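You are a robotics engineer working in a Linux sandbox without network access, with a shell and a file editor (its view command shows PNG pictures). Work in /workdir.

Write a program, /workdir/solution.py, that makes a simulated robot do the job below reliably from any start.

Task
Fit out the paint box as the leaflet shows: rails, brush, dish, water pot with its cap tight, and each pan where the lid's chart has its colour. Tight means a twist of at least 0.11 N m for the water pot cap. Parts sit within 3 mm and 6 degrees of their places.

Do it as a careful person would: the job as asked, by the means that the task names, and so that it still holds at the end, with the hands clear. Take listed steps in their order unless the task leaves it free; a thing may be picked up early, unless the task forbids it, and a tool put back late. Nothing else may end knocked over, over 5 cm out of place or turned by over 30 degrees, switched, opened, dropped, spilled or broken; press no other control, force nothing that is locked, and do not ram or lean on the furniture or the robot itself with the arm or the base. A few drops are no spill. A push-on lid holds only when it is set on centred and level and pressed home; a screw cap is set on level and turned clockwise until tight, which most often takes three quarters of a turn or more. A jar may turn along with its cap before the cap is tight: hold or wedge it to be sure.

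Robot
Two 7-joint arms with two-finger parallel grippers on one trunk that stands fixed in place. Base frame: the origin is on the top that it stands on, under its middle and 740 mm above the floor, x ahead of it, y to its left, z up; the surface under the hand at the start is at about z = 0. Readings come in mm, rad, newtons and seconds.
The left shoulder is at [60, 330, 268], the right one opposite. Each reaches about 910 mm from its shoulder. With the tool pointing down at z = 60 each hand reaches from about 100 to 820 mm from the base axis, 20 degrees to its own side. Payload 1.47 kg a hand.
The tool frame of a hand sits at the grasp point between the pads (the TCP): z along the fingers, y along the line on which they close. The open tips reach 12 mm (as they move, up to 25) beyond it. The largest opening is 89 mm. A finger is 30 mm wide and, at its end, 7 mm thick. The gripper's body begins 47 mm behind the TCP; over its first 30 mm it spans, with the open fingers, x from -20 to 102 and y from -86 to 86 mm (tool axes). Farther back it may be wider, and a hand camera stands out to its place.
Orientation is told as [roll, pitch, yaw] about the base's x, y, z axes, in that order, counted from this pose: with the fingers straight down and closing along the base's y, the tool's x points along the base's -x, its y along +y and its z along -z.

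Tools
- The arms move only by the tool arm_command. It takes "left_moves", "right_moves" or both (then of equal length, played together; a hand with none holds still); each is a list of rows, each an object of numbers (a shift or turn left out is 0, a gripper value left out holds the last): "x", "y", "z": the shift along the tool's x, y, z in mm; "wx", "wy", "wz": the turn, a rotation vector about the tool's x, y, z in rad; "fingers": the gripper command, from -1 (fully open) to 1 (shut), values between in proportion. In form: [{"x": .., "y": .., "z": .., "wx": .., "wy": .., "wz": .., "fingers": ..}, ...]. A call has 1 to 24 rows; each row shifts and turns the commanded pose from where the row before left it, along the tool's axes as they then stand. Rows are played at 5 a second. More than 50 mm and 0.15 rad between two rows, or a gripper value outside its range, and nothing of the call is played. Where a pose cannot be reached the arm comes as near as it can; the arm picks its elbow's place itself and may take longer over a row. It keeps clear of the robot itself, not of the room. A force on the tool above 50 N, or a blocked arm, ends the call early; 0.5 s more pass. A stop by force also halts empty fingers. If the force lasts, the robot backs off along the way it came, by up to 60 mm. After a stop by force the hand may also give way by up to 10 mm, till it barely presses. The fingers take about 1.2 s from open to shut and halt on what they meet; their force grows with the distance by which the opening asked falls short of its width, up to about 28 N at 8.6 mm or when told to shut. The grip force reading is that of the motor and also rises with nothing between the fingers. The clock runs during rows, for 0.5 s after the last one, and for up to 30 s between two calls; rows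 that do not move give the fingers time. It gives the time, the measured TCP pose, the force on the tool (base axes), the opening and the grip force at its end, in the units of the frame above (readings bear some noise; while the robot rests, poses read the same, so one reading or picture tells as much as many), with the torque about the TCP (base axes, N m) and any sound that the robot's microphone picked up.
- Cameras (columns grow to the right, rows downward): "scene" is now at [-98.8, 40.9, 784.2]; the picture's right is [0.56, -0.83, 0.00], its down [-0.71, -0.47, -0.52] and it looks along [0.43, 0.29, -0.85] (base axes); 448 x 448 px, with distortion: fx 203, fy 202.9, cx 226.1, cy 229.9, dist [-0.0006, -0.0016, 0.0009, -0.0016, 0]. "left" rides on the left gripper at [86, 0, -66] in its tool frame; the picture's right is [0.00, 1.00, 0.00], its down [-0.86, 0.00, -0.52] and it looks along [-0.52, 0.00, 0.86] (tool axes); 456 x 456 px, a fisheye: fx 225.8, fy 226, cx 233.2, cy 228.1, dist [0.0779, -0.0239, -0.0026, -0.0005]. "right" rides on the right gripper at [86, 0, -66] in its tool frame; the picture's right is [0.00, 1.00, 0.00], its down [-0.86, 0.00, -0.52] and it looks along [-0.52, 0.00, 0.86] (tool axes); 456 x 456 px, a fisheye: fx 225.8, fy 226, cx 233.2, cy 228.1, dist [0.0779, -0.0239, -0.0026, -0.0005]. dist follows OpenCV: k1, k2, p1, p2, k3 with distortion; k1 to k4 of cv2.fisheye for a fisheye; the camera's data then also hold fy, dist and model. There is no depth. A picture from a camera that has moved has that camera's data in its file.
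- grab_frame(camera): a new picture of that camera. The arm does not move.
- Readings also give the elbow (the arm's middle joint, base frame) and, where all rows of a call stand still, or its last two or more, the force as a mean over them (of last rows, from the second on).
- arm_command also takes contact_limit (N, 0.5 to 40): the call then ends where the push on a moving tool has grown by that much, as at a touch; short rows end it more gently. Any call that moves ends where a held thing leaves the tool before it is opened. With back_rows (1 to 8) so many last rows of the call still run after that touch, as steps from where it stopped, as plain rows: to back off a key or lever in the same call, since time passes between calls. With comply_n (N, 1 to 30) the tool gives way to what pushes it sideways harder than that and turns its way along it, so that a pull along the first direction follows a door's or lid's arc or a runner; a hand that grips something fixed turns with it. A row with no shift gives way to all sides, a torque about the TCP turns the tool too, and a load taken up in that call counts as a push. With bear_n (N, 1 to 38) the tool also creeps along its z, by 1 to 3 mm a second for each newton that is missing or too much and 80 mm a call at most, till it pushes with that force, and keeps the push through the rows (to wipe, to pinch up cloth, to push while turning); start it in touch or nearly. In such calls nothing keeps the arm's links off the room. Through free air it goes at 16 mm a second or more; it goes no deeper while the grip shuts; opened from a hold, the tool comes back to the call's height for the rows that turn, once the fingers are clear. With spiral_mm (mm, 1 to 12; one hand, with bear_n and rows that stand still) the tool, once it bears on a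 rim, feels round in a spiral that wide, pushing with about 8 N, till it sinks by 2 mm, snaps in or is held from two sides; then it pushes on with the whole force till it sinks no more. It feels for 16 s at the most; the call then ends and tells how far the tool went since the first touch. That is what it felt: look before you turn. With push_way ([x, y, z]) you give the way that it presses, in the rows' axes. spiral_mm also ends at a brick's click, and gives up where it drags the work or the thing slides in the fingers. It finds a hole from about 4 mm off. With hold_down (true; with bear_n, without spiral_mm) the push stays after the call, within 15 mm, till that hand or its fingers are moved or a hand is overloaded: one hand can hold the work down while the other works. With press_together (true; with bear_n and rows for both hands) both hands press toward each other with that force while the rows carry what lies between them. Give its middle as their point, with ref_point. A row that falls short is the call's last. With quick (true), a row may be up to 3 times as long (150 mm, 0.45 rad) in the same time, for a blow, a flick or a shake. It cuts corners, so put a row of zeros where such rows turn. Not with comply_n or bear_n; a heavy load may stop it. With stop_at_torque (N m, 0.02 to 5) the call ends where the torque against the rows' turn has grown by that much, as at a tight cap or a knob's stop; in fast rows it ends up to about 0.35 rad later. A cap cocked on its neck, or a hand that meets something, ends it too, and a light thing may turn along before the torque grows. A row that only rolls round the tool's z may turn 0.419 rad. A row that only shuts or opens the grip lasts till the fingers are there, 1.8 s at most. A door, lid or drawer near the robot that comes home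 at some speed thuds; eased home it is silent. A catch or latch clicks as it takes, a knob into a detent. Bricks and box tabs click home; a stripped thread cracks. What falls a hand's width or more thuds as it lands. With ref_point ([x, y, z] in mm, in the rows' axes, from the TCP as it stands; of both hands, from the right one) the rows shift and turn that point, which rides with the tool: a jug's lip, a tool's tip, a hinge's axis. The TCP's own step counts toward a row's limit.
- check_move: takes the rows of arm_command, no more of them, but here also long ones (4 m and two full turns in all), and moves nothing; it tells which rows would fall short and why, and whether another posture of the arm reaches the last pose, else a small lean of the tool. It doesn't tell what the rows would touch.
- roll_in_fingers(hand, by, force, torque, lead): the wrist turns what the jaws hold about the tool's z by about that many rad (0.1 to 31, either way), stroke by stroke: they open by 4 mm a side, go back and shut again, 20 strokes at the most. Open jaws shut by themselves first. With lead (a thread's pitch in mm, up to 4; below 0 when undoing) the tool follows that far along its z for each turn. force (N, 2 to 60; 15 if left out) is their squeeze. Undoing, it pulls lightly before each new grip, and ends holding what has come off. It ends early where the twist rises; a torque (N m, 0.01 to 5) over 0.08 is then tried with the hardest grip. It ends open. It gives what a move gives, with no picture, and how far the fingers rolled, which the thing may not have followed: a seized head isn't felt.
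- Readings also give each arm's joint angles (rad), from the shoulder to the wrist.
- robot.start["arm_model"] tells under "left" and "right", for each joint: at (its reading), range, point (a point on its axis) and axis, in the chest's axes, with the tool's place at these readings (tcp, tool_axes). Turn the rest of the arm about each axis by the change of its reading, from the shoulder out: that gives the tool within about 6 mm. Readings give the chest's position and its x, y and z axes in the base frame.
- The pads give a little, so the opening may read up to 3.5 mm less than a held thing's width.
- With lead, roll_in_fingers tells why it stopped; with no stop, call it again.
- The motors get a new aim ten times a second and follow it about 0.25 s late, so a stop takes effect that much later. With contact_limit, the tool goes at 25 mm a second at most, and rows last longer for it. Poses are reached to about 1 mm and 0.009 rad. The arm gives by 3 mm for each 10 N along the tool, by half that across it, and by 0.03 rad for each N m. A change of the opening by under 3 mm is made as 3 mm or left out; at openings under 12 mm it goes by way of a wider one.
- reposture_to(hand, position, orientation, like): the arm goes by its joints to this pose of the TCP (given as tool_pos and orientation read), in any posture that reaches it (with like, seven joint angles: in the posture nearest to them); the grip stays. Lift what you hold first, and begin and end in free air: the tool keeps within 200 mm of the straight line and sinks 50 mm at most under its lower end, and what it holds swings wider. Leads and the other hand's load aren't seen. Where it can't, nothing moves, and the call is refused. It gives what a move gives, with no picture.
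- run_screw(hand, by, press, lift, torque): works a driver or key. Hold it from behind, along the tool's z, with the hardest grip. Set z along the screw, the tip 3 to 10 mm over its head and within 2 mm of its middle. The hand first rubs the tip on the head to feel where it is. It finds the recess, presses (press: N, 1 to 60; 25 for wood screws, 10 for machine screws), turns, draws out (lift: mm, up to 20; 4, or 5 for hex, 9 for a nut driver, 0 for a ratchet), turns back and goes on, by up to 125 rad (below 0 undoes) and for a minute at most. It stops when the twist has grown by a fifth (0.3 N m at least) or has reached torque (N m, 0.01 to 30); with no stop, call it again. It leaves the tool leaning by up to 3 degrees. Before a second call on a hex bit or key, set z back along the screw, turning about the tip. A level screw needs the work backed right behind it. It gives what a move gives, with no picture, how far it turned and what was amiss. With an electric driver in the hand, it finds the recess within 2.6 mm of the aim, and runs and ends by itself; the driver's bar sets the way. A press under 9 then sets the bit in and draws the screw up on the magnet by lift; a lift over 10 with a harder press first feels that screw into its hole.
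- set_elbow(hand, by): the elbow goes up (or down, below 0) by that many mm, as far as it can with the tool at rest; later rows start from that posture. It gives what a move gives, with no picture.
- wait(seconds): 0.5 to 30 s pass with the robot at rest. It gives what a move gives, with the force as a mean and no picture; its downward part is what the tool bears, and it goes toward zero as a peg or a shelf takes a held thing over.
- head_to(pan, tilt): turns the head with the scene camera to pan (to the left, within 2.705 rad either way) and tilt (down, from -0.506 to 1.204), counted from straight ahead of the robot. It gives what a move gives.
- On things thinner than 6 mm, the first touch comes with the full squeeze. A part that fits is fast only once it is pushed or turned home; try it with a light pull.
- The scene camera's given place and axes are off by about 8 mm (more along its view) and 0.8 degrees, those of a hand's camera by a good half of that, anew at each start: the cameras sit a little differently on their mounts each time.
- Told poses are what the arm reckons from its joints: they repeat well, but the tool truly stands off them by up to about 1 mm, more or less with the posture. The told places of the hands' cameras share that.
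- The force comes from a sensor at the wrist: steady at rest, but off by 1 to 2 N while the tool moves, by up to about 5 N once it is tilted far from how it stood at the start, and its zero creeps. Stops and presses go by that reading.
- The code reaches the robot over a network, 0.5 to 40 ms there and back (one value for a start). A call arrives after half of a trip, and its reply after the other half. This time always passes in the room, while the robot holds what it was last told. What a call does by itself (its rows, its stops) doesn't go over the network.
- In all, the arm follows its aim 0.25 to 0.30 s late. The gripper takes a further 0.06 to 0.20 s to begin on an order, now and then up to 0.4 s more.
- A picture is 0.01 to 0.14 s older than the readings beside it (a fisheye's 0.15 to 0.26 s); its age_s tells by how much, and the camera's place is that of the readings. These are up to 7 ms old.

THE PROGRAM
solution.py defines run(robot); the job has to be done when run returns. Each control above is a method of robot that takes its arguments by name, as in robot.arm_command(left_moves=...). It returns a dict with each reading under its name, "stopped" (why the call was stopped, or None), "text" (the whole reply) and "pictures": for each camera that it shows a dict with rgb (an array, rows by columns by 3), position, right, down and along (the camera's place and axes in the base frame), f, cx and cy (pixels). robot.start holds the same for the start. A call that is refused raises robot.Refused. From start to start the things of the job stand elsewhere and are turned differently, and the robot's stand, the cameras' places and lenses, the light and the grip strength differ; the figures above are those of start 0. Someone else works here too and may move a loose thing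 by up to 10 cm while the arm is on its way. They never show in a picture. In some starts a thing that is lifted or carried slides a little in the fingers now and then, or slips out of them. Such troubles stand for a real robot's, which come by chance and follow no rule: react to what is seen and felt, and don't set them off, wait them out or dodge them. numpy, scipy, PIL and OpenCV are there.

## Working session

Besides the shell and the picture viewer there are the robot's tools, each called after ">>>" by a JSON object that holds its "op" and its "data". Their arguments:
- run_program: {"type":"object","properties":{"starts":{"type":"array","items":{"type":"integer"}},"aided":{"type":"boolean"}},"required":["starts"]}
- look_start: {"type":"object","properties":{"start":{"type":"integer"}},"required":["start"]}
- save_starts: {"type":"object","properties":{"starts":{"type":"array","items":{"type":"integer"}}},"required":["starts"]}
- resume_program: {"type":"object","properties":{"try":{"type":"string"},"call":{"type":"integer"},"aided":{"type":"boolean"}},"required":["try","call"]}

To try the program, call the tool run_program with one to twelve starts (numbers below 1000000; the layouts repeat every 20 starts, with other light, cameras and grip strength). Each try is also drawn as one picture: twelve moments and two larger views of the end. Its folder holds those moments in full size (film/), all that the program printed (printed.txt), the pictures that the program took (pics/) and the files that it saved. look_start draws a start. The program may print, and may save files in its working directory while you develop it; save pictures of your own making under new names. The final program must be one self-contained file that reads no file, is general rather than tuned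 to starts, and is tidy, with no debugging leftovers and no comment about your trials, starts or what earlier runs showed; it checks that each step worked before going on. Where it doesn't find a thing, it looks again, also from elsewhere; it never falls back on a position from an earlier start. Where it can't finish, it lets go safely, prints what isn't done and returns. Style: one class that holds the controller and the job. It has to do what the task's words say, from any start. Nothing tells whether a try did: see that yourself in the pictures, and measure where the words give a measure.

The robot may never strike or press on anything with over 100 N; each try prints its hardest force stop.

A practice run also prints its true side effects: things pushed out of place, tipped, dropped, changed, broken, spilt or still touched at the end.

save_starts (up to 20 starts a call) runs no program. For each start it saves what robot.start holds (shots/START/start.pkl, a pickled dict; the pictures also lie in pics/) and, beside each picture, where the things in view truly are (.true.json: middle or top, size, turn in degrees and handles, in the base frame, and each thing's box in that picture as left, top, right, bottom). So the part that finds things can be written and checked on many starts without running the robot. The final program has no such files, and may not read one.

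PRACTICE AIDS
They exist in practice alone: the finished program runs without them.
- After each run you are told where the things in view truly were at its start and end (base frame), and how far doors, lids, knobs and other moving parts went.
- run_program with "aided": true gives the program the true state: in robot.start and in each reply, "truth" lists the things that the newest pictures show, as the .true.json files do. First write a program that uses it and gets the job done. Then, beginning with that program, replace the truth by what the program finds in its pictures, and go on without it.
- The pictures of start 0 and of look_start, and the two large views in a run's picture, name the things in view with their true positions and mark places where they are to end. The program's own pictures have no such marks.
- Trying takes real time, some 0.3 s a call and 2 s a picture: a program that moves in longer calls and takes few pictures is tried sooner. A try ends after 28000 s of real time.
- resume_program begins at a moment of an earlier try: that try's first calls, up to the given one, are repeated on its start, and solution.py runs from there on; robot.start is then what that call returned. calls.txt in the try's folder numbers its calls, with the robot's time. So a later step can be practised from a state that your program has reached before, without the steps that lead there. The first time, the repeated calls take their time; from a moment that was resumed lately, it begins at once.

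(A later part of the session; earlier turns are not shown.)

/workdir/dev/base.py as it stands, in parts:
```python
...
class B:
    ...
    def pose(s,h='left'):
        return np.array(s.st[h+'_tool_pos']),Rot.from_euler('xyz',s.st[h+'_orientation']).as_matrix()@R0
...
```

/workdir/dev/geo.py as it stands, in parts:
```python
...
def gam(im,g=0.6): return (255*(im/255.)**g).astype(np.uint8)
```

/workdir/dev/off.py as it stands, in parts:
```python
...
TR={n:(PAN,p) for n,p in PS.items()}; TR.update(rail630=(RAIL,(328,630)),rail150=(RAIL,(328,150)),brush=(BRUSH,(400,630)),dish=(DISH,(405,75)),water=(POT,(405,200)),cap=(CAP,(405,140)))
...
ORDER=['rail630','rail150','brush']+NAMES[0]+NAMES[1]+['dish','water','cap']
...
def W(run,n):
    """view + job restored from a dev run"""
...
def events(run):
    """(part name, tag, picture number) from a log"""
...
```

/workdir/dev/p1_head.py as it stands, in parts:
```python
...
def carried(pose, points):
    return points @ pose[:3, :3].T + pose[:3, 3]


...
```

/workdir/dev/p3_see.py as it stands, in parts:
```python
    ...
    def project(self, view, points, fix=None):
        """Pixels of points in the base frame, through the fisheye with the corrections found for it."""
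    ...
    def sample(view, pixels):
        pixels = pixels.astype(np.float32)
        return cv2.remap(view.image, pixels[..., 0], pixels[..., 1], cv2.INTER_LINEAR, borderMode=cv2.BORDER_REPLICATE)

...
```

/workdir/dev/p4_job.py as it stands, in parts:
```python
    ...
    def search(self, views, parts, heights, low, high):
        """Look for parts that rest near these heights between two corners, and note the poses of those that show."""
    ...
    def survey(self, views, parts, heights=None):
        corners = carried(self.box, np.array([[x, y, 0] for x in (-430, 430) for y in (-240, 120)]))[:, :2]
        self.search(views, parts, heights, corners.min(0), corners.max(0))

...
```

```bash
cd /workdir; cat dev/p4_job.py
```

```text
    # ---------------------------------------------------------------- finding

    def find_box(self):
        """Find the box by the chart in its lid, looking round from high up. Returns the picture that shows it."""
        floor = -TABLE_TOP if self.box is None else self.box[2, 3]
        for bearing in (0.3, -0.4, 0.9, -0.9):
            spot = SHOULDER + 240 * np.array([math.cos(bearing), math.sin(bearing)])
            self.travel(frame(*spot, 260, bearing + 1.45))
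            view = self.look()
            plan = self.plan([view], floor + CHART_TOP, spot - 300, spot + 300)
            score, pose = self.candidates(plan, CHART, None, 1)[0]
            if score > 0.5:
                both = pose, pose @ frame(*2 * np.mean(SWATCHES, (0, 1)), 0, math.pi)
                trays = [self.colour_at(view, box @ frame(z=TRAY_TOP), (-100, -45, 60)) for box in both]
                self.box = both[np.argmin([np.inf if tray is None else tray.sum() for tray in trays])]
                return view
        raise RuntimeError('the paint box was not found')

    def see_box(self, view):
        """Keep track of the box's pose; False if this picture does not show it where it stood."""
        pose, _ = self.fit(view, self.box_outline(), self.box, (5, 5, 0, 0, 0, 0), (5, 5, 0.7, 0, 0, 0.01))
        _, support = self.fit(view, CHART.outline, pose, (0, 0, 0, 0, 0, 0))
        self.note('box', pose, support)
        if support < 0.6:
            return False
        x, y, _, _, _, yaw = between(self.box, pose)
        trust = 1.0 if math.hypot(x, y) > 2.5 else 0.5
        self.box = self.box @ frame(trust * x, trust * y, 0, trust * yaw)
        return True

    def study_box(self):
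        """Calibrate the camera on the chart, feel how high the tray stands, then list the parts and find them."""
        self.set_fingers(FULL_OPENING)
        near = [self.find_box()] + self.look_from(CHART_STANDS)
        for _ in range(2):
            self.calibrate(near)
        floor = self.box @ frame(*RAIL_SEATS[0], FINGER_REACH)
        if self.move(frame(z=-15) @ floor, pace=4, opening=12, contact_limit=3):
            raise RuntimeError('the tray was not felt')
        self.bear(3)
        self.box[2, 3] = self.hand[2, 3] - FINGER_REACH
        self.centre_arm()
        far = self.look_from(BOARD_STANDS)
        for _ in range(2):
            self.calibrate(near + far)
        self.white = self.white * self.shade(near[:1] + far, -45, -136, CHART_TOP, (-6, 6, 50))
        self.ground = np.max([self.shade(near[:1] + far, x, -70, BOARD_TOP, (-15, 15, 120)) for x in (-160, 160)], 0)
        self.list_parts(near)
        self.survey(far, self.parts)
        self.note('fix', self.camera_fix * [1, 1, 1, 1e3, 1e3, 1e3, 100, 1, 1, 100], self.box, self.white, self.ground)

    def shade(self, views, x, y, z, patch):
        """The colour of a patch given in the box's frame; NaN if none of the views shows it."""
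        colours = [self.colour_at(view, self.box @ frame(x, y, z), patch) for view in views]
        return np.median([colour for colour in colours if colour is not None] or [[np.nan] * 3], axis=0)

    def list_parts(self, views):
        """The parts in the leaflet's order; each pan gets the colour that the chart shows for its slot."""
        def add(name, shape, colour, seat, ways, base=None):
            self.parts.append(SimpleNamespace(
                name=name, shape=shape, colour=np.array(colour), seat=frame(*seat), ways=ways, base=base,
                pose=None, way=0, held=None, fumbles=[0] * 4, stirred=False, seated=False, trouble='not begun'))
            return self.parts[-1]

        rails = [add(f'{row} rail', RAIL, GREY, seat, [0, 2]) for row, seat in zip(('back', 'front'), RAIL_SEATS)]
        add('brush', BRUSH, HANDLE_RED, BRUSH_SEAT, [0, 2])
        for rail, swatches in zip(rails, SWATCHES):
            for number, (x, y) in enumerate(swatches, 1):
                inks = [self.shade([view], x, y, CHART_TOP, PAN.patch)
                        / self.shade([view], x - 13.5, y, CHART_TOP, (-0.8, 0.8, 12)) for view in views]
                add(f'pan {number} of the {rail.name}', PAN, np.nanmedian(inks, axis=0),
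                    (x, rail.seat[1, 3], SLOT_FLOOR), [0, 1] if number == 1 else [0, 2], rail)
        add('dish', DISH, WHITE, DISH_SEAT, [1, 0, 3, 2])
        pot = add('water pot', POT, POT_BLUE, POT_SEAT, [1, 0, 3, 2])
        add('cap', CAP, WHITE, (*POT_SEAT, CAP_TIGHT), [1, 0], pot)

    def over_box(self, pose, margin=0.0):
        spot = between(self.box, pose)[:2]
        return bool(np.all((spot > BOX_EXTENT[0] - margin) & (spot < BOX_EXTENT[1] + margin)))

    @staticmethod
    def rests(part):
        return [BOARD_TOP, BRUSH_REST] if part.shape is BRUSH else [BOARD_TOP]

    def on_board(self, part, pose):
        height = pose[2, 3] - self.box[2, 3]
        return not self.over_box(pose) and any(abs(height - rest) < 1 for rest in self.rests(part))

    def rate(self, view, part, pose, spread=3.0):
        """Fit a part near a pose: its pose there, and how surely it is that part (0 to 1; NaN if out of sight)."""
        shape = part.shape
        turn = 1.5 * spread / max(shape.size) if shape.turns else 0
        pose, support = self.fit(view, shape.outline, pose, (spread, spread, 0, 0, 0, turn))
        length, width = np.add(shape.size[:2], 50) / 2
        seen = self.colour_at(view, pose @ frame(z=shape.face), shape.patch)
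        around = self.colour_at(view, pose, (-length, length, width))
        if seen is None or around is None:
            return pose, np.nan
        rivals = [other.colour for other in self.parts if other.shape is shape and not other.seated]
        colours = np.array([part.colour] + rivals)
        gaps = np.linalg.norm(self.tint(colours) - self.tint(seen), axis=1) / 0.15
        if not self.over_box(pose, 20) and np.linalg.norm(self.tint(around) - self.tint(self.ground)) < 0.1:
            lightness = np.linalg.norm(seen) * self.ground.sum() / around.sum()  # the board tells the light
            gaps = np.hypot(gaps, np.log((lightness + 0.2) / (np.linalg.norm(colours, axis=1) + 0.2)) / 0.6)
        return pose, support * math.exp(gaps.min() ** 2 - 1.25 * gaps[0] ** 2)

    def blocks(self, part):
        """The box and the other parts as blocks: the pose of the underside and the size of each."""
        blocks = [(self.box @ frame(x, y, TABLE_TOP - 1), (length, width, top - TABLE_TOP + 1))
                  for x, y, length, width, top in BOX_BLOCKS]
        return blocks + [(self.box @ other.seat if other.seated else other.pose, other.shape.size)
                         for other in self.parts if other is not part and other.pose is not None]

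    def buried(self, part, points):
        """The share of these points that lie within anything but this part."""
        inside = [np.all(np.abs(carried(np.linalg.inv(pose), points) - [0, 0, size[2] / 2]) < np.divide(size, 2), -1)
                  for pose, size in self.blocks(part)]
        return np.any(inside, axis=0).mean()

    def relief(self, part, points):
        """How high the things under these points stand, this part left out."""
        x, y = np.moveaxis(carried(np.linalg.inv(self.box), points)[..., :2], -1, 0)
        tops = self.box[2, 3] + np.where((abs(x) < 400) & (abs(y + 72) < 150), BOARD_TOP, TABLE_TOP)
        for pose, size in self.blocks(part):
            within = np.all(np.abs((points - pose[:3, 3])[..., :2] @ pose[:2, :2]) < np.divide(size[:2], 2), axis=-1)
            tops = np.where(within, np.maximum(tops, pose[2, 3] + size[2]), tops)
        return tops

    def locate(self, views, part, near):
        """Find a part that may lie any way up round a pose: try a great many poses and improve on the best.
        Returns the pose and how well it fits."""
        shape, random = part.shape, np.random.default_rng(0)
        samples, size = surface(shape), np.array(shape.size)
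        corner = np.r_[near[:2, 3] - 180, self.box[2, 3] + 15]
        sharp = []
        for view in views:
            plan = self.plan([view], corner[2], corner[:2], corner[:2] + 360)
            likes = [self.likeness(plan, colour) for colour in (part.colour, WHITE)]
            sharp.append((np.float32(view.camera[:3, 3] - corner), np.float32(np.dstack([plan.runs] + likes))))

        def scores(spots, turns, blur):
            maps = [(eye, cv2.GaussianBlur(image, (0, 0), blur)) for eye, image in sharp]
            fits = np.concatenate([self.judge(maps, samples, spots[k:k + 400] - corner, turns[k:k + 400])
                                   for k in range(0, len(spots), 400)])
            x, y, _ = carried(np.linalg.inv(self.box), spots).T
            pictured = (y < -225) | (abs(x) < 110) & (y < -85)  # the leaflet and the chart show the same colours
            fits *= np.where(pictured, 0.7, 1) * np.where(turns[:, 2, 2] > 0.7, 1, 0.9)
            return fits * (spots[:, 2] > self.relief(part, spots) + 1)

        count = 400000
        loose = np.array([shape is not BRUSH, 1, 1]) / np.hypot(np.roll(size, 1), np.roll(size, 2))
        flips = Rotation.create_group('O').as_matrix()
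        flips = flips[(abs(flips[:, 0, 0]) > 0.5) | (size[0] < 100)]
        flips = flips[(flips[:, 2, 2] > 0.5) | (shape is not BRUSH)]
        odds = (abs(flips[:, 2]) @ size) ** -2.0
        yaws = heading(near) + random.normal(size=count) * random.choice([0.25, 1.0], count)
        turns = (Rotation.from_rotvec(np.outer(yaws, [0, 0, 1])).as_matrix() @ random.choice(flips, count, p=odds / odds.sum())
                 @ Rotation.from_rotvec(random.normal(size=(count, 3)) * loose * 10).as_matrix())
        spots = near[:3, 3] + random.uniform(-85, 85, (count, 3))
        spots[:, 2] = self.relief(part, spots) + abs(turns[:, 2]) @ size / 2 + random.exponential(6, count) - 4
        fits = scores(spots, turns, 2.0)
        for keep, tries, rounds, reach, blur in ((2500, 15, 4, 3.0, 1.5), (400, 40, 6, 2.0, 0.8), (40, 150, 6, 0.8, 0.3)):
            order = np.argsort(-fits)
            _, unlike = np.unique(np.c_[spots // 5, np.round(turns[:, 2] * [0, 0, 1.4])][order], axis=0, return_index=True)
            best = order[np.sort(unlike)[:keep]]
            spots, turns, keep = spots[best], turns[best], len(best)
            for _ in range(rounds):
                steps = (random.normal(size=(keep, tries, 6)) * np.linspace(0, reach, tries)[:, None]).reshape(-1, 6)
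                spots = np.repeat(spots, tries, 0) + steps[:, :3]
                turns = np.repeat(turns, tries, 0) @ Rotation.from_rotvec(steps[:, 3:] * loose * 3).as_matrix()
                fits = scores(spots, turns, blur)
                best = np.arange(keep) * tries + fits.reshape(keep, tries).argmax(1)
                spots, turns, fits = spots[best], turns[best], fits[best]
        self.dbg = spots, turns, fits
        pose = frame(*spots[fits.argmax()])
        pose[:3, :3] = turns[fits.argmax()]
        return pose @ frame(z=-size[2] / 2), fits.max()

    def confirm(self, views, part, pose, snap):
        """Fit a part in each view that faces it and cross the lines of sight; within snap of the board it is taken
        to lie on it. Returns its pose and the sureness."""
        normal = np.diag([0, 0, 0.003])
        face = frame(z=part.shape.face)
        pull, ratings = normal @ (pose @ face)[:3, 3], []
        for view in views:
            sight = view.camera[:3, 3] - pose[:3, 3]
            sight /= np.linalg.norm(sight)
            fitted, sureness = self.rate(view, part, pose) if sight[2] > 0.7 else (pose, np.nan)
            if sureness > 0:
                across = (np.eye(3) - np.outer(sight, sight)) * (sureness + 0.01) ** 2
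                normal, pull = normal + across, pull + across @ (fitted @ face)[:3, 3]
                ratings.append((sureness, heading(fitted)))
        if not ratings:
            return pose, 0.0
        pose = frame(*np.linalg.solve(normal, pull), max(ratings)[1]) @ np.linalg.inv(face)
        rest = min(self.box[2, 3] + np.array(self.rests(part)), key=lambda z: abs(z - pose[2, 3]))
        if abs(pose[2, 3] - rest) < snap and not self.over_box(pose):
            pose[2, 3] = rest
        return pose, np.mean([sureness for sureness, _ in ratings])

    def search(self, views, parts, heights, low, high):
        """Look for parts that rest near these heights between two corners, and note the poses of those that show."""
        plans = {}
        for part in parts:
            best, part.pose = 0.18, None
            for z in self.box[2, 3] + part.shape.face + np.array(heights or self.rests(part)):
                if z not in plans:
                    plans[z] = self.plan(views, z, low, high)
                for score, pose in self.candidates(plans[z], part.shape, part.colour, 8):
                    if score > best and not self.buried(part, pose[:3, 3] + [0, 0, 6]):
                        pose, sureness = self.confirm(views, part, pose, 3.5 if heights else np.inf)
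                        merit = score * sureness * (1 if self.on_board(part, pose) else 0.85)
                        self.note('   cand', part.name, score, pose, sureness) if merit > .12 else None
                        if merit > best and not self.buried(part, pose[:3, 3] + [0, 0, 4]):
                            best, part.pose = merit, pose

    def survey(self, views, parts, heights=None):
        corners = carried(self.box, np.array([[x, y, 0] for x in (-430, 430) for y in (-240, 120)]))[:, :2]
        self.search(views, parts, heights, corners.min(0), corners.max(0))

    def find(self, part):
        """Look for a part all over the board and the box, and once more from other places if need be."""
        for aside in (0, 30):
            self.centre_arm()
            views = self.look_from(np.add(BOARD_STANDS + TRAY_STANDS, [aside, -aside, 0, 0]))
            self.survey(views, [part], ANY_HEIGHT)
            if part.pose is not None:
                return
        raise RuntimeError('not found')

    # ---------------------------------------------------------------- handling

    @staticmethod
    def grip_pose(shape, way):
        """The hand's pose in the frame of a part that it holds, so many quarter turns round."""
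        return frame(5.0 if shape is BRUSH else 0.0, 0, shape.grip, way * QUARTER)

    @staticmethod
    def width(shape, way):
        return shape.size[1 - way % 2]

    def choose_grip(self, part):
        """Settle which way round to hold a part: within reach, clear of other things, and fit for its seat."""
        shape, seat = part.shape, self.box @ part.seat
        if shape.turns:
            alike = [part.pose @ frame(yaw=turn * QUARTER) for turn in range(0, 4, shape.turns)]
        else:
            alike = [frame(*part.pose[:3, 3], heading(seat) + turn * QUARTER) for turn in range(4)]
        options = []
        for pose in alike:
            for way in (way for way in range(4) if self.width(shape, way) < 70):
                beside = self.width(shape, way) / 2 + np.array([3, 7, 11])
                x, y = np.meshgrid([-12, 0, 12], np.r_[beside, -beside])
                tips = carried(pose @ self.grip_pose(shape, way), np.dstack([x, y, 0 * x + 1 - FINGER_REACH]))
                cost = 100 * self.buried(part, tips) + 4 * part.fumbles[way]
                cost += (part.ways.index(way) if way in part.ways else 6) + abs(between(pose, seat)[5]) / 4
                options.append((cost, way, pose))
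        for _, way, pose in sorted(options, key=lambda option: option[0]):
            grip = self.grip_pose(shape, way)
            if way in part.ways and not self.reaches(seat @ grip):
                part.ways.remove(way)
                if not part.ways:
                    raise RuntimeError('its place is out of reach')
                return self.choose_grip(part)
            if self.reaches(pose @ grip):
                part.pose, part.way = pose, way
                return None
        raise RuntimeError('out of reach')

    def approach(self, part):
        """Hover over a part, following it if it has been moved; True once it is seen to lie still under the hand."""
        if part.pose is None:
            self.find(part)
            part.stirred = True
        self.centre_arm()
        for _ in range(6):
            self.choose_grip(part)
            expected = part.pose
            self.travel(self.level(expected @ self.grip_pose(part.shape, part.way)),
                        self.width(part.shape, part.way) + (9 if self.on_board(part, part.pose) else 5))
            view = self.look()
            part.pose, sureness = self.rate(view, part, expected, 4)
            self.note('hover', part.pose, sureness, part.way)
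            if part.stirred or not sureness > 0.45:
                self.travel(self.hand @ frame(z=35, yaw=-1.2 if self.wound(self.hand) > 0.8 else 1.2), FULL_OPENING)
                self.search([view, self.look()], [part], ANY_HEIGHT, expected[:2, 3] - 180, expected[:2, 3] + 180)
                part.stirred = False
                if part.pose is None:
                    return False
            elif np.linalg.norm(between(expected, part.pose)[:2]) < 3:
                return True
        return False

    def holds(self, part):
        return abs(self.opening - self.width(part.shape, part.way)) < 3.5

    def see_held(self, view, part):
        """Note where a part sits along the fingers. Returns how far off that is from where it was thought to sit,
        and the share of its outline that shows there."""
        outline = placed(part.shape.outline, frame(yaw=heading(part.held)))
        expected = self.hand @ frame(*part.held[:3, 3])
        pose, support = self.fit(view, outline, expected, (12, 0, 0, 0, 0, 0), (0, 1, 0.3, 0, 0.003, 0.01))
        along = between(expected, pose)[0]
        part.held = frame(along) @ part.held
        self.note('held', part.held, along, support)
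        return abs(along), support

    def let_go(self, part):
        """Open just enough to clear the part, and lift the hand."""
        if part.held is not None:
            pose = self.hand @ part.held
            part.pose = frame(*pose[:3, 3], heading(pose)) if self.opening > 5 else None
        part.held = None
        self.set_fingers(self.opening + 3.6)
        self.lift()

    def pick(self, part):
        """Take the part that lies under the hand. Returns how well it shows between the fingers; 0 if it was missed."""
        goal = part.pose @ self.grip_pose(part.shape, part.way)
        if self.on_board(part, part.pose):
            self.move(frame(z=24) @ goal, pace=15)
        self.move(goal, pace=5, contact_limit=4)
        if self.hand[2, 3] < goal[2, 3] + 2:
            self.set_fingers(0)
            if self.holds(part):
                along, _, below = between(self.hand, part.pose)[:3]
                part.held = frame(along, 0, below, -part.way * QUARTER)  # the fingers centre and square it
                off, support = self.see_held(self.look(), part)
                if off < 6 or not self.on_board(part, part.pose):
                    self.lift()
                    return max(support, 0.1)
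            self.let_go(part)
        part.fumbles[part.way] += 1
        part.stirred = True
        self.lift()
        return 0.0

    def set_aside(self, part):
        """Put a held part down on a free spot of the board."""
        self.lift()
        if self.holds(part) and self.spare is not None:
            self.travel(self.spare)
        if self.holds(part):
            self.move(self.level(self.hand, TABLE_TOP + part.shape.grip), pace=4, contact_limit=3)
        self.let_go(part)
        if part.pose is not None and part.shape is not BRUSH:
            part.pose[2, 3] = self.box[2, 3] + BOARD_TOP

    def feel_in(self, goal, depth):
        """Lower the hand to a goal; where the load lands on the edge of its seat, circle lightly till it sinks."""
        self.move(frame(z=depth + 8) @ goal, pace=12, rest=1)
        self.move(frame(z=depth + 5) @ goal, frame(z=-1.5) @ goal, pace=2.5, contact_limit=3)
        self.bear(4)
        radii = np.sqrt(np.arange(1, 121) * 0.1)
        circling = [frame(r * math.cos(r * 9), r * math.sin(r * 9)) @ goal @ frame(yaw=0.008 * math.sin(index))
                    for index, r in enumerate(radii)]
        blocked = 0
        for first in range(0, len(circling), 12):
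            above = self.hand[2, 3] - goal[2, 3]
            if above < depth / 2 or above > depth + 3 or blocked == 3 or self.opening < 5:
                break
            poses = [frame(z=above) @ pose for pose in circling[first:first + 12]]
            blocked = 0 if self.move(*poses, pace=1.0, bear_n=4, contact_limit=5) else blocked + 1
            if blocked:
                self.bear(4)
        if self.hand[2, 3] < goal[2, 3] + depth:
            self.bear(7)
        self.note('felt', between(goal, self.hand))
        return self.hand[2, 3] < goal[2, 3] + depth / 2

    def put(self, part, shown):
        """Carry a part to its seat and set it in; False if it slid on the way or was not felt to sink home."""
        seat = part.seat @ frame(z=CAP_LOOSE - CAP_TIGHT if part.shape is CAP else 0)
        for _ in range(3):
            self.travel(self.level(self.box @ seat @ np.linalg.inv(part.held)))
            if not self.holds(part):
                self.note('LOST')
                return False
            view = self.look()
            if self.see_box(view):
                slid, support = self.see_held(view, part)
                if slid > 2 or support < 0.55 * shown:
                    self.note('SLID')
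                    return False
                return self.feel_in(self.box @ seat @ np.linalg.inv(part.held), part.shape.depth) and self.holds(part)
            self.see_box(self.find_box())
            self.centre_arm()
        raise RuntimeError('its place could not be seen')

    def screw_cap(self):
        """Turn the cap, which is held on the neck, until it is tight. Ends with the fingers open."""
        self.play([{'wz': 0.13}] * 22, bear_n=5, stop_at_torque=0.15)
        for _ in range(3):
            self.reading = self.robot.roll_in_fingers(hand='left', by=9, force=15, torque=CAP_TWIST, lead=THREAD_LEAD)
            if 'rose to the torque' in self.reading['text']:
                return True
        return False

    def sits(self, view, part):
        """Whether a picture shows the part in its seat."""
        seat = self.box @ part.seat
        part.pose, sureness = self.rate(view, part, seat, 4)
        error = between(seat, part.pose)
        self.note('sits', error, sureness, part.name)
        return sureness > 0.3 and np.linalg.norm(error[:2]) < 2.4 and abs(error[5]) < 0.08

    def install(self, part):
        """Bring a part to its seat, starting afresh whenever a step does not work out."""
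        self.note('=====', part.name, part.pose, part.colour)
        if part.base is not None and not part.base.seated:
            raise RuntimeError(f'the {part.base.name} is not in')
        for _ in range(10):
            shown = self.approach(part) and self.pick(part)
            if not shown:
                continue
            square = self.on_board(part, part.pose) and part.way in part.ways
            if square:
                self.spare = self.level(self.hand)
            if not (square and self.put(part, shown)):
                self.set_aside(part)
                continue
            fast = part.shape is not CAP or self.screw_cap()
            self.let_go(part)
            view = self.look()
            self.see_box(view)
            if self.sits(view, part) and fast:
                part.seated = True
                return
            part.stirred = True
        raise RuntimeError('it would not go in')

    def inspect(self):
        """Look over the box for anything that has left its seat again."""
        self.centre_arm()
        views = self.look_from(TRAY_STANDS)
        for view in views:
            self.see_box(view)
        for part in self.parts:
            if part.seated and not any(self.sits(view, part) for view in views):
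                part.seated, part.pose, part.trouble = False, None, 'it has left its place'

    def fit_out(self):
        """Install the parts in the leaflet's order, and go over those that need it again."""
        for _ in range(3):
            for part in self.parts:
                try:
                    if not part.seated:
                        self.install(part)
                except (RuntimeError, self.robot.Refused) as trouble:
                    part.trouble = str(trouble)
                    self.note('TROUBLE', trouble)
                    if part.held is not None:
                        self.set_aside(part)
            self.inspect()
            if all(part.seated for part in self.parts):
                return

    def run(self):
        try:
            self.get_ready()
            self.study_box()
            self.fit_out()
        except (RuntimeError, self.robot.Refused) as trouble:
            print(f'Stopped: {trouble}.')
        if self.box is not None:
            self.lift()
            self.move(self.level(self.hand, 200), opening=FULL_OPENING)
        missing = [f'{part.name} ({part.trouble})' for part in self.parts if not part.seated]
        if missing or not self.parts:
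            print('Not done:', ', '.join(missing) or 'all of the job')
        else:
            print('The paint box is fitted out and the cap is tight.')


def run(robot):
    PaintBoxJob(robot).run()
```

```bash
cd /workdir; cat dev/wrap.py dev/off.py dev/t_loc.py dev/x_drops.py dev/tr.py; ls runs
```

```text
# ---- development wrapper
import pickle, time
_T0 = time.time()


def _fmt(a):
    if isinstance(a, np.ndarray) and a.shape == (4, 4):
        return '<%.1f %.1f %.1f %.1f%s>' % (*a[:3, 3], math.degrees(heading(a)), '' if a[2, 2] > .9998 else ' tilt %.0f' % math.degrees(math.acos(max(-1, a[2, 2]))))
    if isinstance(a, np.ndarray) and a.shape == (6,):
        return '(%.1f %.1f %.1f | %.1f %.1f %.1f)' % (*a[:3], *np.degrees(a[3:]))
    if isinstance(a, (list, tuple, np.ndarray)):
        return '[' + ' '.join(map(_fmt, a)) + ']'
    return '%.2f' % a if isinstance(a, (float, np.floating)) else str(a)


class Spy:
    def __init__(self, robot, log):
        self.r, self.log, self.start, self.Refused, self.n, self.truth = robot, log, robot.start, robot.Refused, 0, None

    def __getattr__(self, name):
        def call(**k):
            self.n += 1
            try:
                r = getattr(self.r, name)(**k)
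            except self.Refused as e:
                print(f'  #{self.n} {name} REFUSED {e}', file=self.log)
                raise
            o = ' '.join(f'{a}={len(b) if "moves" in a else _fmt(b)}' for a, b in k.items() if a not in ('hand', 'like', 'orientation', 'position'))
            if 'left_tool_pos' in r:
                s = ' '.join(t + _fmt(r['left_' + a]) for t, a in (('', 'tool_pos'), ('', 'orientation'), ('F', 'contact_force'), ('T', 'ft_torque'), ('op', 'opening'), ('q', 'joint angles')))
                known = ('clock', '_tool_pos', '_orientation', '_contact_force', '_ft_torque', '_opening', '_finger_force', '_joint angles', '_elbow', 'chest', 'head pan', 'joints allow', 'mean force')
                s += ' ' + ' '.join(l for l in r['text'].split('\n') if not any(w in l.split(':')[0] for w in known)).replace("the force on the tool changed by as much as was asked; the commanded pose now lies on the row's line, as far along as the tool got", 'touch')
                print(f'  #{self.n} {r["clock"]} {name.replace("arm_command", "")} {o} {s}', file=self.log)
            elif name == 'check_move':
                print(f'  #{self.n} check {r["text"][:200]!r}', file=self.log)
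            elif name == 'grab_frame':
                self.truth = r.get('truth')
            return r
        return call


class Dev(PaintBoxJob):
    def __init__(self, robot):
        self.log = open('log.txt', 'w', buffering=1)
        super().__init__(Spy(robot, self.log))

    def note(self, *a):
        print(*map(_fmt, a), file=self.log)

    def state(self):
        shapes = {id(globals()[n]): n for n in ('RAIL', 'BRUSH', 'PAN', 'DISH', 'POT', 'CAP')}
        s = {k: v for k, v in vars(self).items() if k not in ('robot', 'log', 'reading', 'parts')}
        s['parts'] = [dict(vars(p), shape=shapes[id(p.shape)]) for p in self.parts]
        return s

    def restore(self, s):
        vars(self).update(s)
        self.parts = [SimpleNamespace(**dict(p, shape=globals()[p['shape']])) for p in s['parts']]

    def look(self):
        v = super().look()
        pickle.dump(dict(vars(v), image=v.image.astype(np.uint8), truth=self.robot.truth, state=self.state()), open(f'v{self.robot.n}.pkl', 'wb'))
        near = sorted(self.robot.truth or [], key=lambda t: np.linalg.norm(self.hand[:3, 3] - [0, 0, 25] - t['centre']))[:1]
        self.note(f'  #{self.robot.n} look, real {time.time() - _T0:.0f}', *[(t['name'], carried(np.linalg.inv(self.hand), np.array(t['centre'])), t['centre'], t['yaw'], t['tilt']) for t in near])
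        return v


def run(robot):
    Dev(robot).run()
import sys,glob,pickle,time; sys.path.insert(0,'/workdir/dev')
from geo import load,sheet,zoom,gam,save
exec(''.join(open(f).read() for f in sorted(glob.glob('/workdir/dev/p[0-9]_*.py'))))
np.set_printoptions(precision=2,suppress=True,linewidth=200)
def V(run,n):
    p=load(run,n)
    if not isinstance(p,dict) or 'rgb' not in p:
        p=SimpleNamespace(**p); p.image=p.image.astype(np.float32); return p
    cam=np.eye(4); cam[:3]=np.column_stack([p['right'],p['down'],p['along'],p['position']])
    t=np.eye(4); t[:3,:3]=Rotation.from_euler('xyz',p['st']['left_orientation']).as_matrix(); t[:3,3]=p['st']['left_tool_pos']
    return SimpleNamespace(image=p['rgb'].astype(np.float32),camera=cam,tool=t@HAND_DOWN,opening=p['st']['left_opening'],dist=p['dist'],centre=np.array([p['cx'],p['cy']]),focal=np.array([p['f'],p['fy']]),truth=p['truth'])
def J():
    j=PaintBoxJob.__new__(PaintBoxJob); j.camera_fix=np.zeros(10); j.white=np.full(3,220.); j.parts=[]; return j
def S(p): return np.r_[p[:3,3],np.degrees(heading(p))]
def draw(j,v,items,c=None,r=60,k=4):
    im=zoom(gam(v.image,.6),k).copy()
    for o,p in items:
        t=j.trace(v,o,p); m=j.misses(v,t)
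        for u,e in zip(t.pixels,m): cv2.circle(im,tuple(int(a) for a in np.rint((u+.5)*k-.5)),1,(0,255,0) if abs(e)<.8 else (255,0,0),-1)
    if c is None: return im
    u=np.clip(j.project(v,np.array(c,float)),r,455-r).astype(int)*k
    return im[u[1]-r*k:u[1]+r*k,u[0]-r*k:u[0]+r*k]
PS={'yellow':(255,590),'orange':(190,100),'red':(190,620),'pink':(255,130),'purple':(190,220),'blue':(255,650),'teal':(190,160),'green':(190,560),'brown':(255,190),'black':(190,680)}
TR={n:(PAN,p) for n,p in PS.items()}; TR.update(rail630=(RAIL,(328,630)),rail150=(RAIL,(328,150)),brush=(BRUSH,(400,630)),dish=(DISH,(405,75)),water=(POT,(405,200)),cap=(CAP,(405,140)))
NAMES=[['purple','pink','red','orange','yellow'],['black','brown','green','teal','blue']]
def z0(n): return 17.2 if n=='brush' else 9.
SEAT={NAMES[r][k]:frame(33.5+SLOTS[k],RAIL_SEATS[r][1],10) for r in range(2) for k in range(5)}
SEAT.update(rail630=frame(*RAIL_SEATS[0]),rail150=frame(*RAIL_SEATS[1]),brush=frame(*BRUSH_SEAT),dish=frame(*DISH_SEAT),water=frame(*POT_SEAT),cap=frame(*POT_SEAT,21))
ORDER=['rail630','rail150','brush']+NAMES[0]+NAMES[1]+['dish','water','cap']
import re,os
def W(run,n):
    """view + job restored from a dev run"""
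    p=pickle.load(open(f'/workdir/runs/{run}/v{n}.pkl','rb')); v=SimpleNamespace(**p); v.image=v.image.astype(np.float32)
    j=PaintBoxJob.__new__(PaintBoxJob); s=p['state']; vars(j).update(s)
    j.parts=[SimpleNamespace(**dict(q,shape=globals()[q['shape']])) for q in s['parts']]
    j.note=lambda *a:None
    h=v.tool@HAND_DOWN
    j.reading={'left_tool_pos':h[:3,3],'left_orientation':Rotation.from_matrix(h[:3,:3]).as_euler('xyz'),'left_opening':v.opening}
    return j,v
def events(run):
    """(part name, tag, picture number) from a log"""
    out=[];part=None;n=None
    for l in open(f'/workdir/runs/{run}/log.txt'):
        m=re.match(r'\s+#(\d+) look',l)
        if m: n=int(m[1])
        elif l.startswith('====='): part=re.split(r' <| None',l[6:])[0]
        elif not l.startswith(' '): out.append((part,l.split()[0],n))
    return out
from off import *
def cases(runs):
  for run in runs:
    L=[l for l in open(f'/workdir/runs/{run}/log.txt') if l.startswith('DROPPED')]
    E=[e for e in events(run) if e[1]=='DROPPED']
    for l,(part,tag,n) in zip(L,E): yield run,int(l.split()[1]),eval(l[l.index('{'):]),n
def test(run,k,t,n,off=(25,-20)):
    j,_=W(run,n); views=[W(run,m)[1] for m in (n-6,n-4,n-2,n)]; p=j.parts[k]; t0=time.time()
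    pose,s=j.locate(views,p,frame(*np.add(t['centre'][:2],off),0,QUARTER))
    c=(pose@frame(z=p.shape.size[2]/2))[:3,3]
    print(run[-2:],n,t['name'][:12],t['yaw'],t['tilt'],'-> err',(c-t['centre']).round(1),'yaw %.0f tilt %.0f score %.2f  %.0fs'%(np.degrees(np.arctan2(pose[1,0],pose[0,0])),np.degrees(np.arccos(pose[2,2])),s,time.time()-t0),end='')
    sp,tu,f=j.dbg; far=np.linalg.norm(sp-t['centre'],axis=1)>12; flip=~far&(abs(np.degrees(np.arccos(np.clip(tu[:,2,2],-1,1)))-t['tilt'])>50)
    print('      rival far %.2f'%(f*far).max(),(sp[(f*far).argmax()]).round() if far.any() else '',' flipped %.2f'%(f*flip).max())
    return j,views,pose


def drop(j, part, x, y, yaw=0):
    """Let a part fall at (x, y) of the box's frame while moving on at carrying speed."""
    for _ in range(3):
        if j.approach(part) and j.pick(part):
            break
    else:
        return
    at = j.level(j.box @ frame(x, y, 0, yaw) @ np.linalg.inv(part.held))
    d = at[:3, 3] - j.hand[:3, 3]
    rows = j.rows(j.hand, j.route(j.hand, frame(*12 * d / np.linalg.norm(d)) @ at), 45)
    j.set_fingers(j.opening - 1.5)
    rows[-1] = dict(rows[-1], fingers=-1)
    j.play(rows + [{}] * 3)
    part.held = part.pose = None
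    return at


def run(robot):
    j = Dev(robot)
    j.get_ready(); j.study_box()
    P = j.parts
    names = ['rail', 'rail', 'brush'] + 'purple pink red orange yellow black brown green teal blue'.split() + ['dish', 'water pot', 'cap']
    if abs(sum(robot.start['left_tool_pos']) - KEY) < 1:
        for p in P[:5]:
            j.install(p)
        plan = [(5, 106, -30, 0), (6, -113, -35, 0), (7, 62, -14, 0), (8, 38, 12, 0), (9, -40, 20, 0), (10, 113, 25, 0), (11, -8, -48, 0), (12, 80, -66, 0),
                (13, -106, 20, 0), (14, -75, -66, 0), (15, -58, -20, 0)]
    else:
        plan = [(3, -107, -20, 0), (0, 130, -50, .1), (1, -60, 22, 0), (2, 60, -110, 0), (4, -205, -25, 0), (5, 108, 40, 0), (6, -114, -60, 0), (7, 62, 3, 0), (8, 15, -45, .5),
                (10, 112, 5, 0), (11, -40, -66, 0), (12, 5, 6, 0), (13, -205, -165, 0), (15, -108, -120, 0)]
    for k, x, y, yaw in plan:
        j.note('=====', P[k].name)
        try:
            at = drop(j, P[k], x, y, yaw)
        except RuntimeError as e:
            j.note('TROUBLE', e); continue
        if at is None: continue
        j.centre_arm(); j.look_from([(x + 50, -50, 150, 0)])
        ts = sorted([t for t in j.robot.truth if (names[k] + ' paint' in t['name'] or t['name'].endswith(names[k]))], key=lambda t: np.linalg.norm(at[:2, 3] - t['centre'][:2]))
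        if ts:
            j.look_round(frame(*ts[0]['centre']))
            j.note('DROPPED', k, ts[0])
KEY=1066.5
import sys,glob,pickle,re
def track(run,names,tol=0):
    last={}
    for n in sorted(int(re.search(r'v(\d+)',f.split('/')[-1])[1]) for f in glob.glob(f'/workdir/runs/{run}/v*.pkl')):
        for t in pickle.load(open(f'/workdir/runs/{run}/v{n}.pkl','rb'))['truth'] or []:
            if any(k in t['name'] for k in names):
                s=(*[int(c) for c in t['centre']],int(t['yaw']),t['tilt'])
                if t['name'] not in last or max(abs(a-b) for a,b in zip(s,last[t['name']]))>tol: print(n,t['name'],s); last[t['name']]=s
002_start1
003_start0
004_start0
005_start0
006_start0
007_start0
008_start17
009_start17
010_start17
011_start0
011_start17
012_start0
013_start0
014_start0
015_start21
015_start22
016_start23
016_start24
017_start0
018_start5
018_start6
```

View /workdir/start0/pics/000_scene.png

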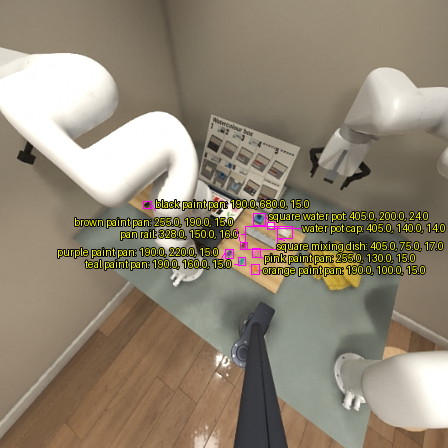

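```bash
cd /workdir/dev; nproc; cat > /tmp/a.py <<'E'
from off import *
for run in ['015_start21','015_start22','016_start23','016_start24','018_start5','018_start6']:
    n=[e for e in events(run) if e[1]=='fix'][0][2]
    ns=sorted(int(re.search(r'v(\d+)',f.split('/')[-1])[1]) for f in glob.glob(f'/workdir/runs/{run}/v*.pkl'))
    i=ns.index(n); j,_=W(run,ns[i+1]); views=[W(run,m)[1] for m in ns[i-3:i+1]]
    for p in j.parts: p.pose=None
    L=[]; j.note=lambda *a:L.append(a); t0=time.time()
    j.survey(views,j.parts)
    out=[]
    for p,nm in zip(j.parts,ORDER):
        c=[a for a in L if a[1]==p.name]
        e=min(np.linalg.norm(p.pose[:2,3]-TR[k][1]) for k in ([nm] if 'rail' not in nm else ['rail630','rail150'])) if p.pose is not None else 999
        out.append('%s %.2f*%.2f/%.1f'%(nm[:3],*(max([(a[2]*a[4],a[2],a[4]) for a in c])[1:] if c else (0,0)),e))
    print(run,'%.0fs'%(time.time()-t0),' '.join(out))
E
python3 - < /tmp/a.py; grep -A22 "===== cap" ../runs/016_start23/log.txt | tail -12 | cut -c1-420; grep roll_in ../runs/01[56]*/log.txt | cut -c1-600
```

```text
2
015_start21 24s rai 0.51*0.94/0.4 rai 0.47*0.89/0.5 bru 0.51*0.62/0.1 pur 0.54*0.76/3.3 pin 0.47*0.68/0.5 red 0.40*0.61/1.3 ora 0.44*0.74/1.2 yel 0.50*0.74/0.6 bla 0.63*0.78/1.4 bro 0.47*0.75/1.2 gre 0.40*0.65/1.3 tea 0.58*0.85/0.3 blu 0.62*0.92/0.8 dis 0.58*0.65/3.7 wat 0.42*0.79/0.6 cap 0.69*0.91/0.5
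015_start22 30s rai 0.57*0.97/0.7 rai 0.52*0.90/0.8 bru 0.54*0.71/1.1 pur 0.58*0.79/1.4 pin 0.50*0.72/0.3 red 0.42*0.69/0.6 ora 0.44*0.79/0.8 yel 0.55*0.75/0.3 bla 0.70*0.94/0.5 bro 0.57*0.84/0.8 gre 0.42*0.72/0.4 tea 0.59*0.85/1.1 blu 0.72*0.95/0.2 dis 0.61*0.67/4.8 wat 0.45*0.85/0.4 cap 0.69*0.96/1.2
016_start23 26s rai 0.57*0.94/0.2 rai 0.53*0.91/0.2 bru 0.55*0.83/1.2 pur 0.58*0.88/1.1 pin 0.52*0.79/1.5 red 0.48*0.71/0.9 ora 0.45*0.80/0.6 yel 0.52*0.84/0.4 bla 0.73*0.91/0.9 bro 0.60*0.87/0.9 gre 0.44*0.64/0.4 tea 0.58*0.94/0.4 blu 0.68*0.92/0.3 dis 0.64*0.69/1.6 wat 0.47*0.94/0.5 cap 0.70*0.89/0.2
016_start24 29s rai 0.58*0.94/0.5 rai 0.57*0.93/0.8 bru 0.55*0.75/0.9 pur 0.62*0.86/2.4 pin 0.51*0.81/1.3 red 0.53*0.83/1.1 ora 0.43*0.58/1.5 yel 0.52*0.74/1.0 bla 0.76*0.97/1.1 bro 0.67*0.96/1.1 gre 0.47*0.73/0.3 tea 0.59*0.89/0.2 blu 0.71*0.98/0.6 dis 0.62*0.73/4.6 wat 0.47*0.89/0.8 cap 0.66*0.96/0.7
018_start5 29s rai 0.58*0.94/0.6 rai 0.55*0.91/0.9 bru 0.54*0.71/0.7 pur 0.55*0.86/2.6 pin 0.55*0.85/0.4 red 0.43*0.74/1.0 ora 0.47*0.72/1.7 yel 0.51*0.77/0.8 bla 0.73*0.95/1.3 bro 0.58*0.92/1.2 gre 0.40*0.74/1.0 tea 0.57*0.90/1.7 blu 0.70*1.00/0.8 dis 0.64*0.70/4.8 wat 0.46*0.93/0.9 cap 0.67*0.94/0.6
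018_start6 29s rai 0.59*0.95/1.4 rai 0.53*0.89/1.4 bru 0.53*0.77/1.5 pur 0.59*0.86/1.6 pin 0.53*0.80/1.6 red 0.49*0.81/1.0 ora 0.49*0.87/0.4 yel 0.54*0.73/1.4 bla 0.73*0.93/1.4 bro 0.58*0.95/1.0 gre 0.46*0.76/0.7 tea 0.60*0.87/1.3 blu 0.68*0.95/1.5 dis 0.64*0.66/4.1 wat 0.45*0.93/1.3 cap 0.70*0.96/1.7
held <0.4 0.0 -27.9 -90.0> -0.09 0.67
  #374 473.9  left_moves=5 [405.10 140.40 85.00] [-0.00 -0.00 3.14] F[0.50 -0.40 -0.40] T[0.06 0.08 0.00] op29.90 q[1.46 1.11 -1.49 2.04 -1.96 -1.30 2.62] 
  #375 476.2  left_moves=9 [258.10 318.00 84.80] [0.00 0.00 3.13] F[0.60 -0.40 -0.50] T[0.07 0.08 0.01] op29.90 q[1.55 0.88 -1.93 2.80 -2.15 -1.04 1.92] 
  #376 look, real 861 [water pot cap [0.10 -0.09 -22.80] [258.00 318.00 62.00] -90.00 1]
box <228.7 391.6 13.1 89.9> 1.00
held <0.4 0.0 -27.9 -90.0> 0.03 0.58
  #377 477.3  left_moves=2 [257.50 317.50 77.90] [0.00 0.00 3.13] F[0.30 -0.60 -0.50] T[0.08 0.03 0.01] op29.90 q[1.55 0.87 -1.91 2.81 -2.13 -1.02 1.91] 
  #378 479.2  left_moves=6 contact_limit=3 [258.00 316.70 66.60] [-0.00 -0.00 -3.14] F[0.20 -0.70 0.10] T[0.02 0.06 0.00] op29.90 q[1.53 0.86 -1.85 2.81 -2.09 -0.99 1.91] stopped in row 6 (left hand): touch
  #379 480.1  left_moves=2 bear_n=4 [257.90 316.70 66.30] [-0.00 -0.00 -3.14] F[-1.60 -0.60 5.40] T[0.02 0.01 -0.01] op29.90 q[1.53 0.86 -1.85 2.82 -2.09 -0.99 1.91] 
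  #380 481.1  left_moves=2 bear_n=7 [258.00 316.80 66.20] [-0.00 -0.01 -3.14] F[-3.70 -1.60 9.20] T[0.05 0.08 0.00] op29.90 q[1.52 0.86 -1.85 2.81 -2.09 -0.99 1.91] 
felt (-0.1 0.6 -0.5 | -0.1 -0.3 0.3)
  #381 486.1  left_moves=22 bear_n=5 stop_at_torque=0.15 [258.30 317.10 65.00] [0.00 0.00 0.29] F[-0.80 -2.60 4.10] T[-0.01 0.04 0.03] op29.90 q[1.93 0.21 -2.01 2.69 -2.78 -0.58 -0.11] 
../runs/015_start22/log.txt:  #484 673.9 roll_in_fingers by=9 force=15 torque=0.20 lead=3.00 [257.40 316.30 64.50] [0.00 0.00 -0.24] F[-0.10 -0.20 -0.40] T[0.01 0.01 -0.02] op45.70 q[1.60 0.63 -1.88 2.79 -2.24 -0.81 -1.30] fingers rolled: 6.632 strokes: 5 stopped: the twist at the wrist rose to the torque asked for
../runs/016_start23/log.txt:  #382 524.3 roll_in_fingers by=9 force=15 torque=0.20 lead=3.00 [257.50 316.90 63.90] [0.01 -0.01 0.81] F[-0.10 -0.60 -0.80] T[0.07 0.00 0.00] op44.60 q[1.52 0.89 -1.84 2.82 -2.06 -1.00 -0.44] fingers rolled: 6.493 strokes: 5 stopped: the twist at the wrist rose to the torque asked for
../runs/016_start24/log.txt:  #448 594.9 roll_in_fingers by=9 force=15 torque=0.20 lead=3.00 [256.80 316.40 61.40] [-0.01 0.00 -0.27] F[0.10 -0.60 0.30] T[0.08 0.02 -0.01] op44.70 q[1.60 0.57 -1.87 2.78 -2.28 -0.76 -1.30] fingers rolled: 6.475 strokes: 5 stopped: the twist at the wrist rose to the torque asked for
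```

```bash
cd /workdir/dev; cat > /tmp/a.py <<'E'
from off import *
run='016_start24'
ns=sorted(int(re.search(r'v(\d+)',f.split('/')[-1])[1]) for f in glob.glob(f'/workdir/runs/{run}/v*.pkl'))
print(ns[:14]); j,_=W(run,ns[12])
ims=[]
for m,z in ((ns[0],10),(ns[-2],15)):
    v=W(run,m)[1]
    x,y=np.meshgrid(np.arange(-160,160,1/3),np.arange(110,-110,-1/3))
    im=gam(j.sample(v,j.project(v,carried(j.box,np.dstack([x,y,0*x+z])))),.7).copy()
    for a in range(-150,160,50): cv2.putText(im,'|%d'%a,((a+160)*3-2,12),0,.4,(0,255,255))
    for a in range(-100,110,50): cv2.putText(im,'-%d'%a,(0,(110-a)*3+4),0,.4,(0,255,255))
    ims.append(im)
cv2.imwrite('/tmp/o.png',np.vstack(ims)[...,::-1])
E
python3 - < /tmp/a.py
```

```text
[9, 11, 13, 15, 17, 19, 25, 27, 29, 31, 37, 41, 44, 51]
```

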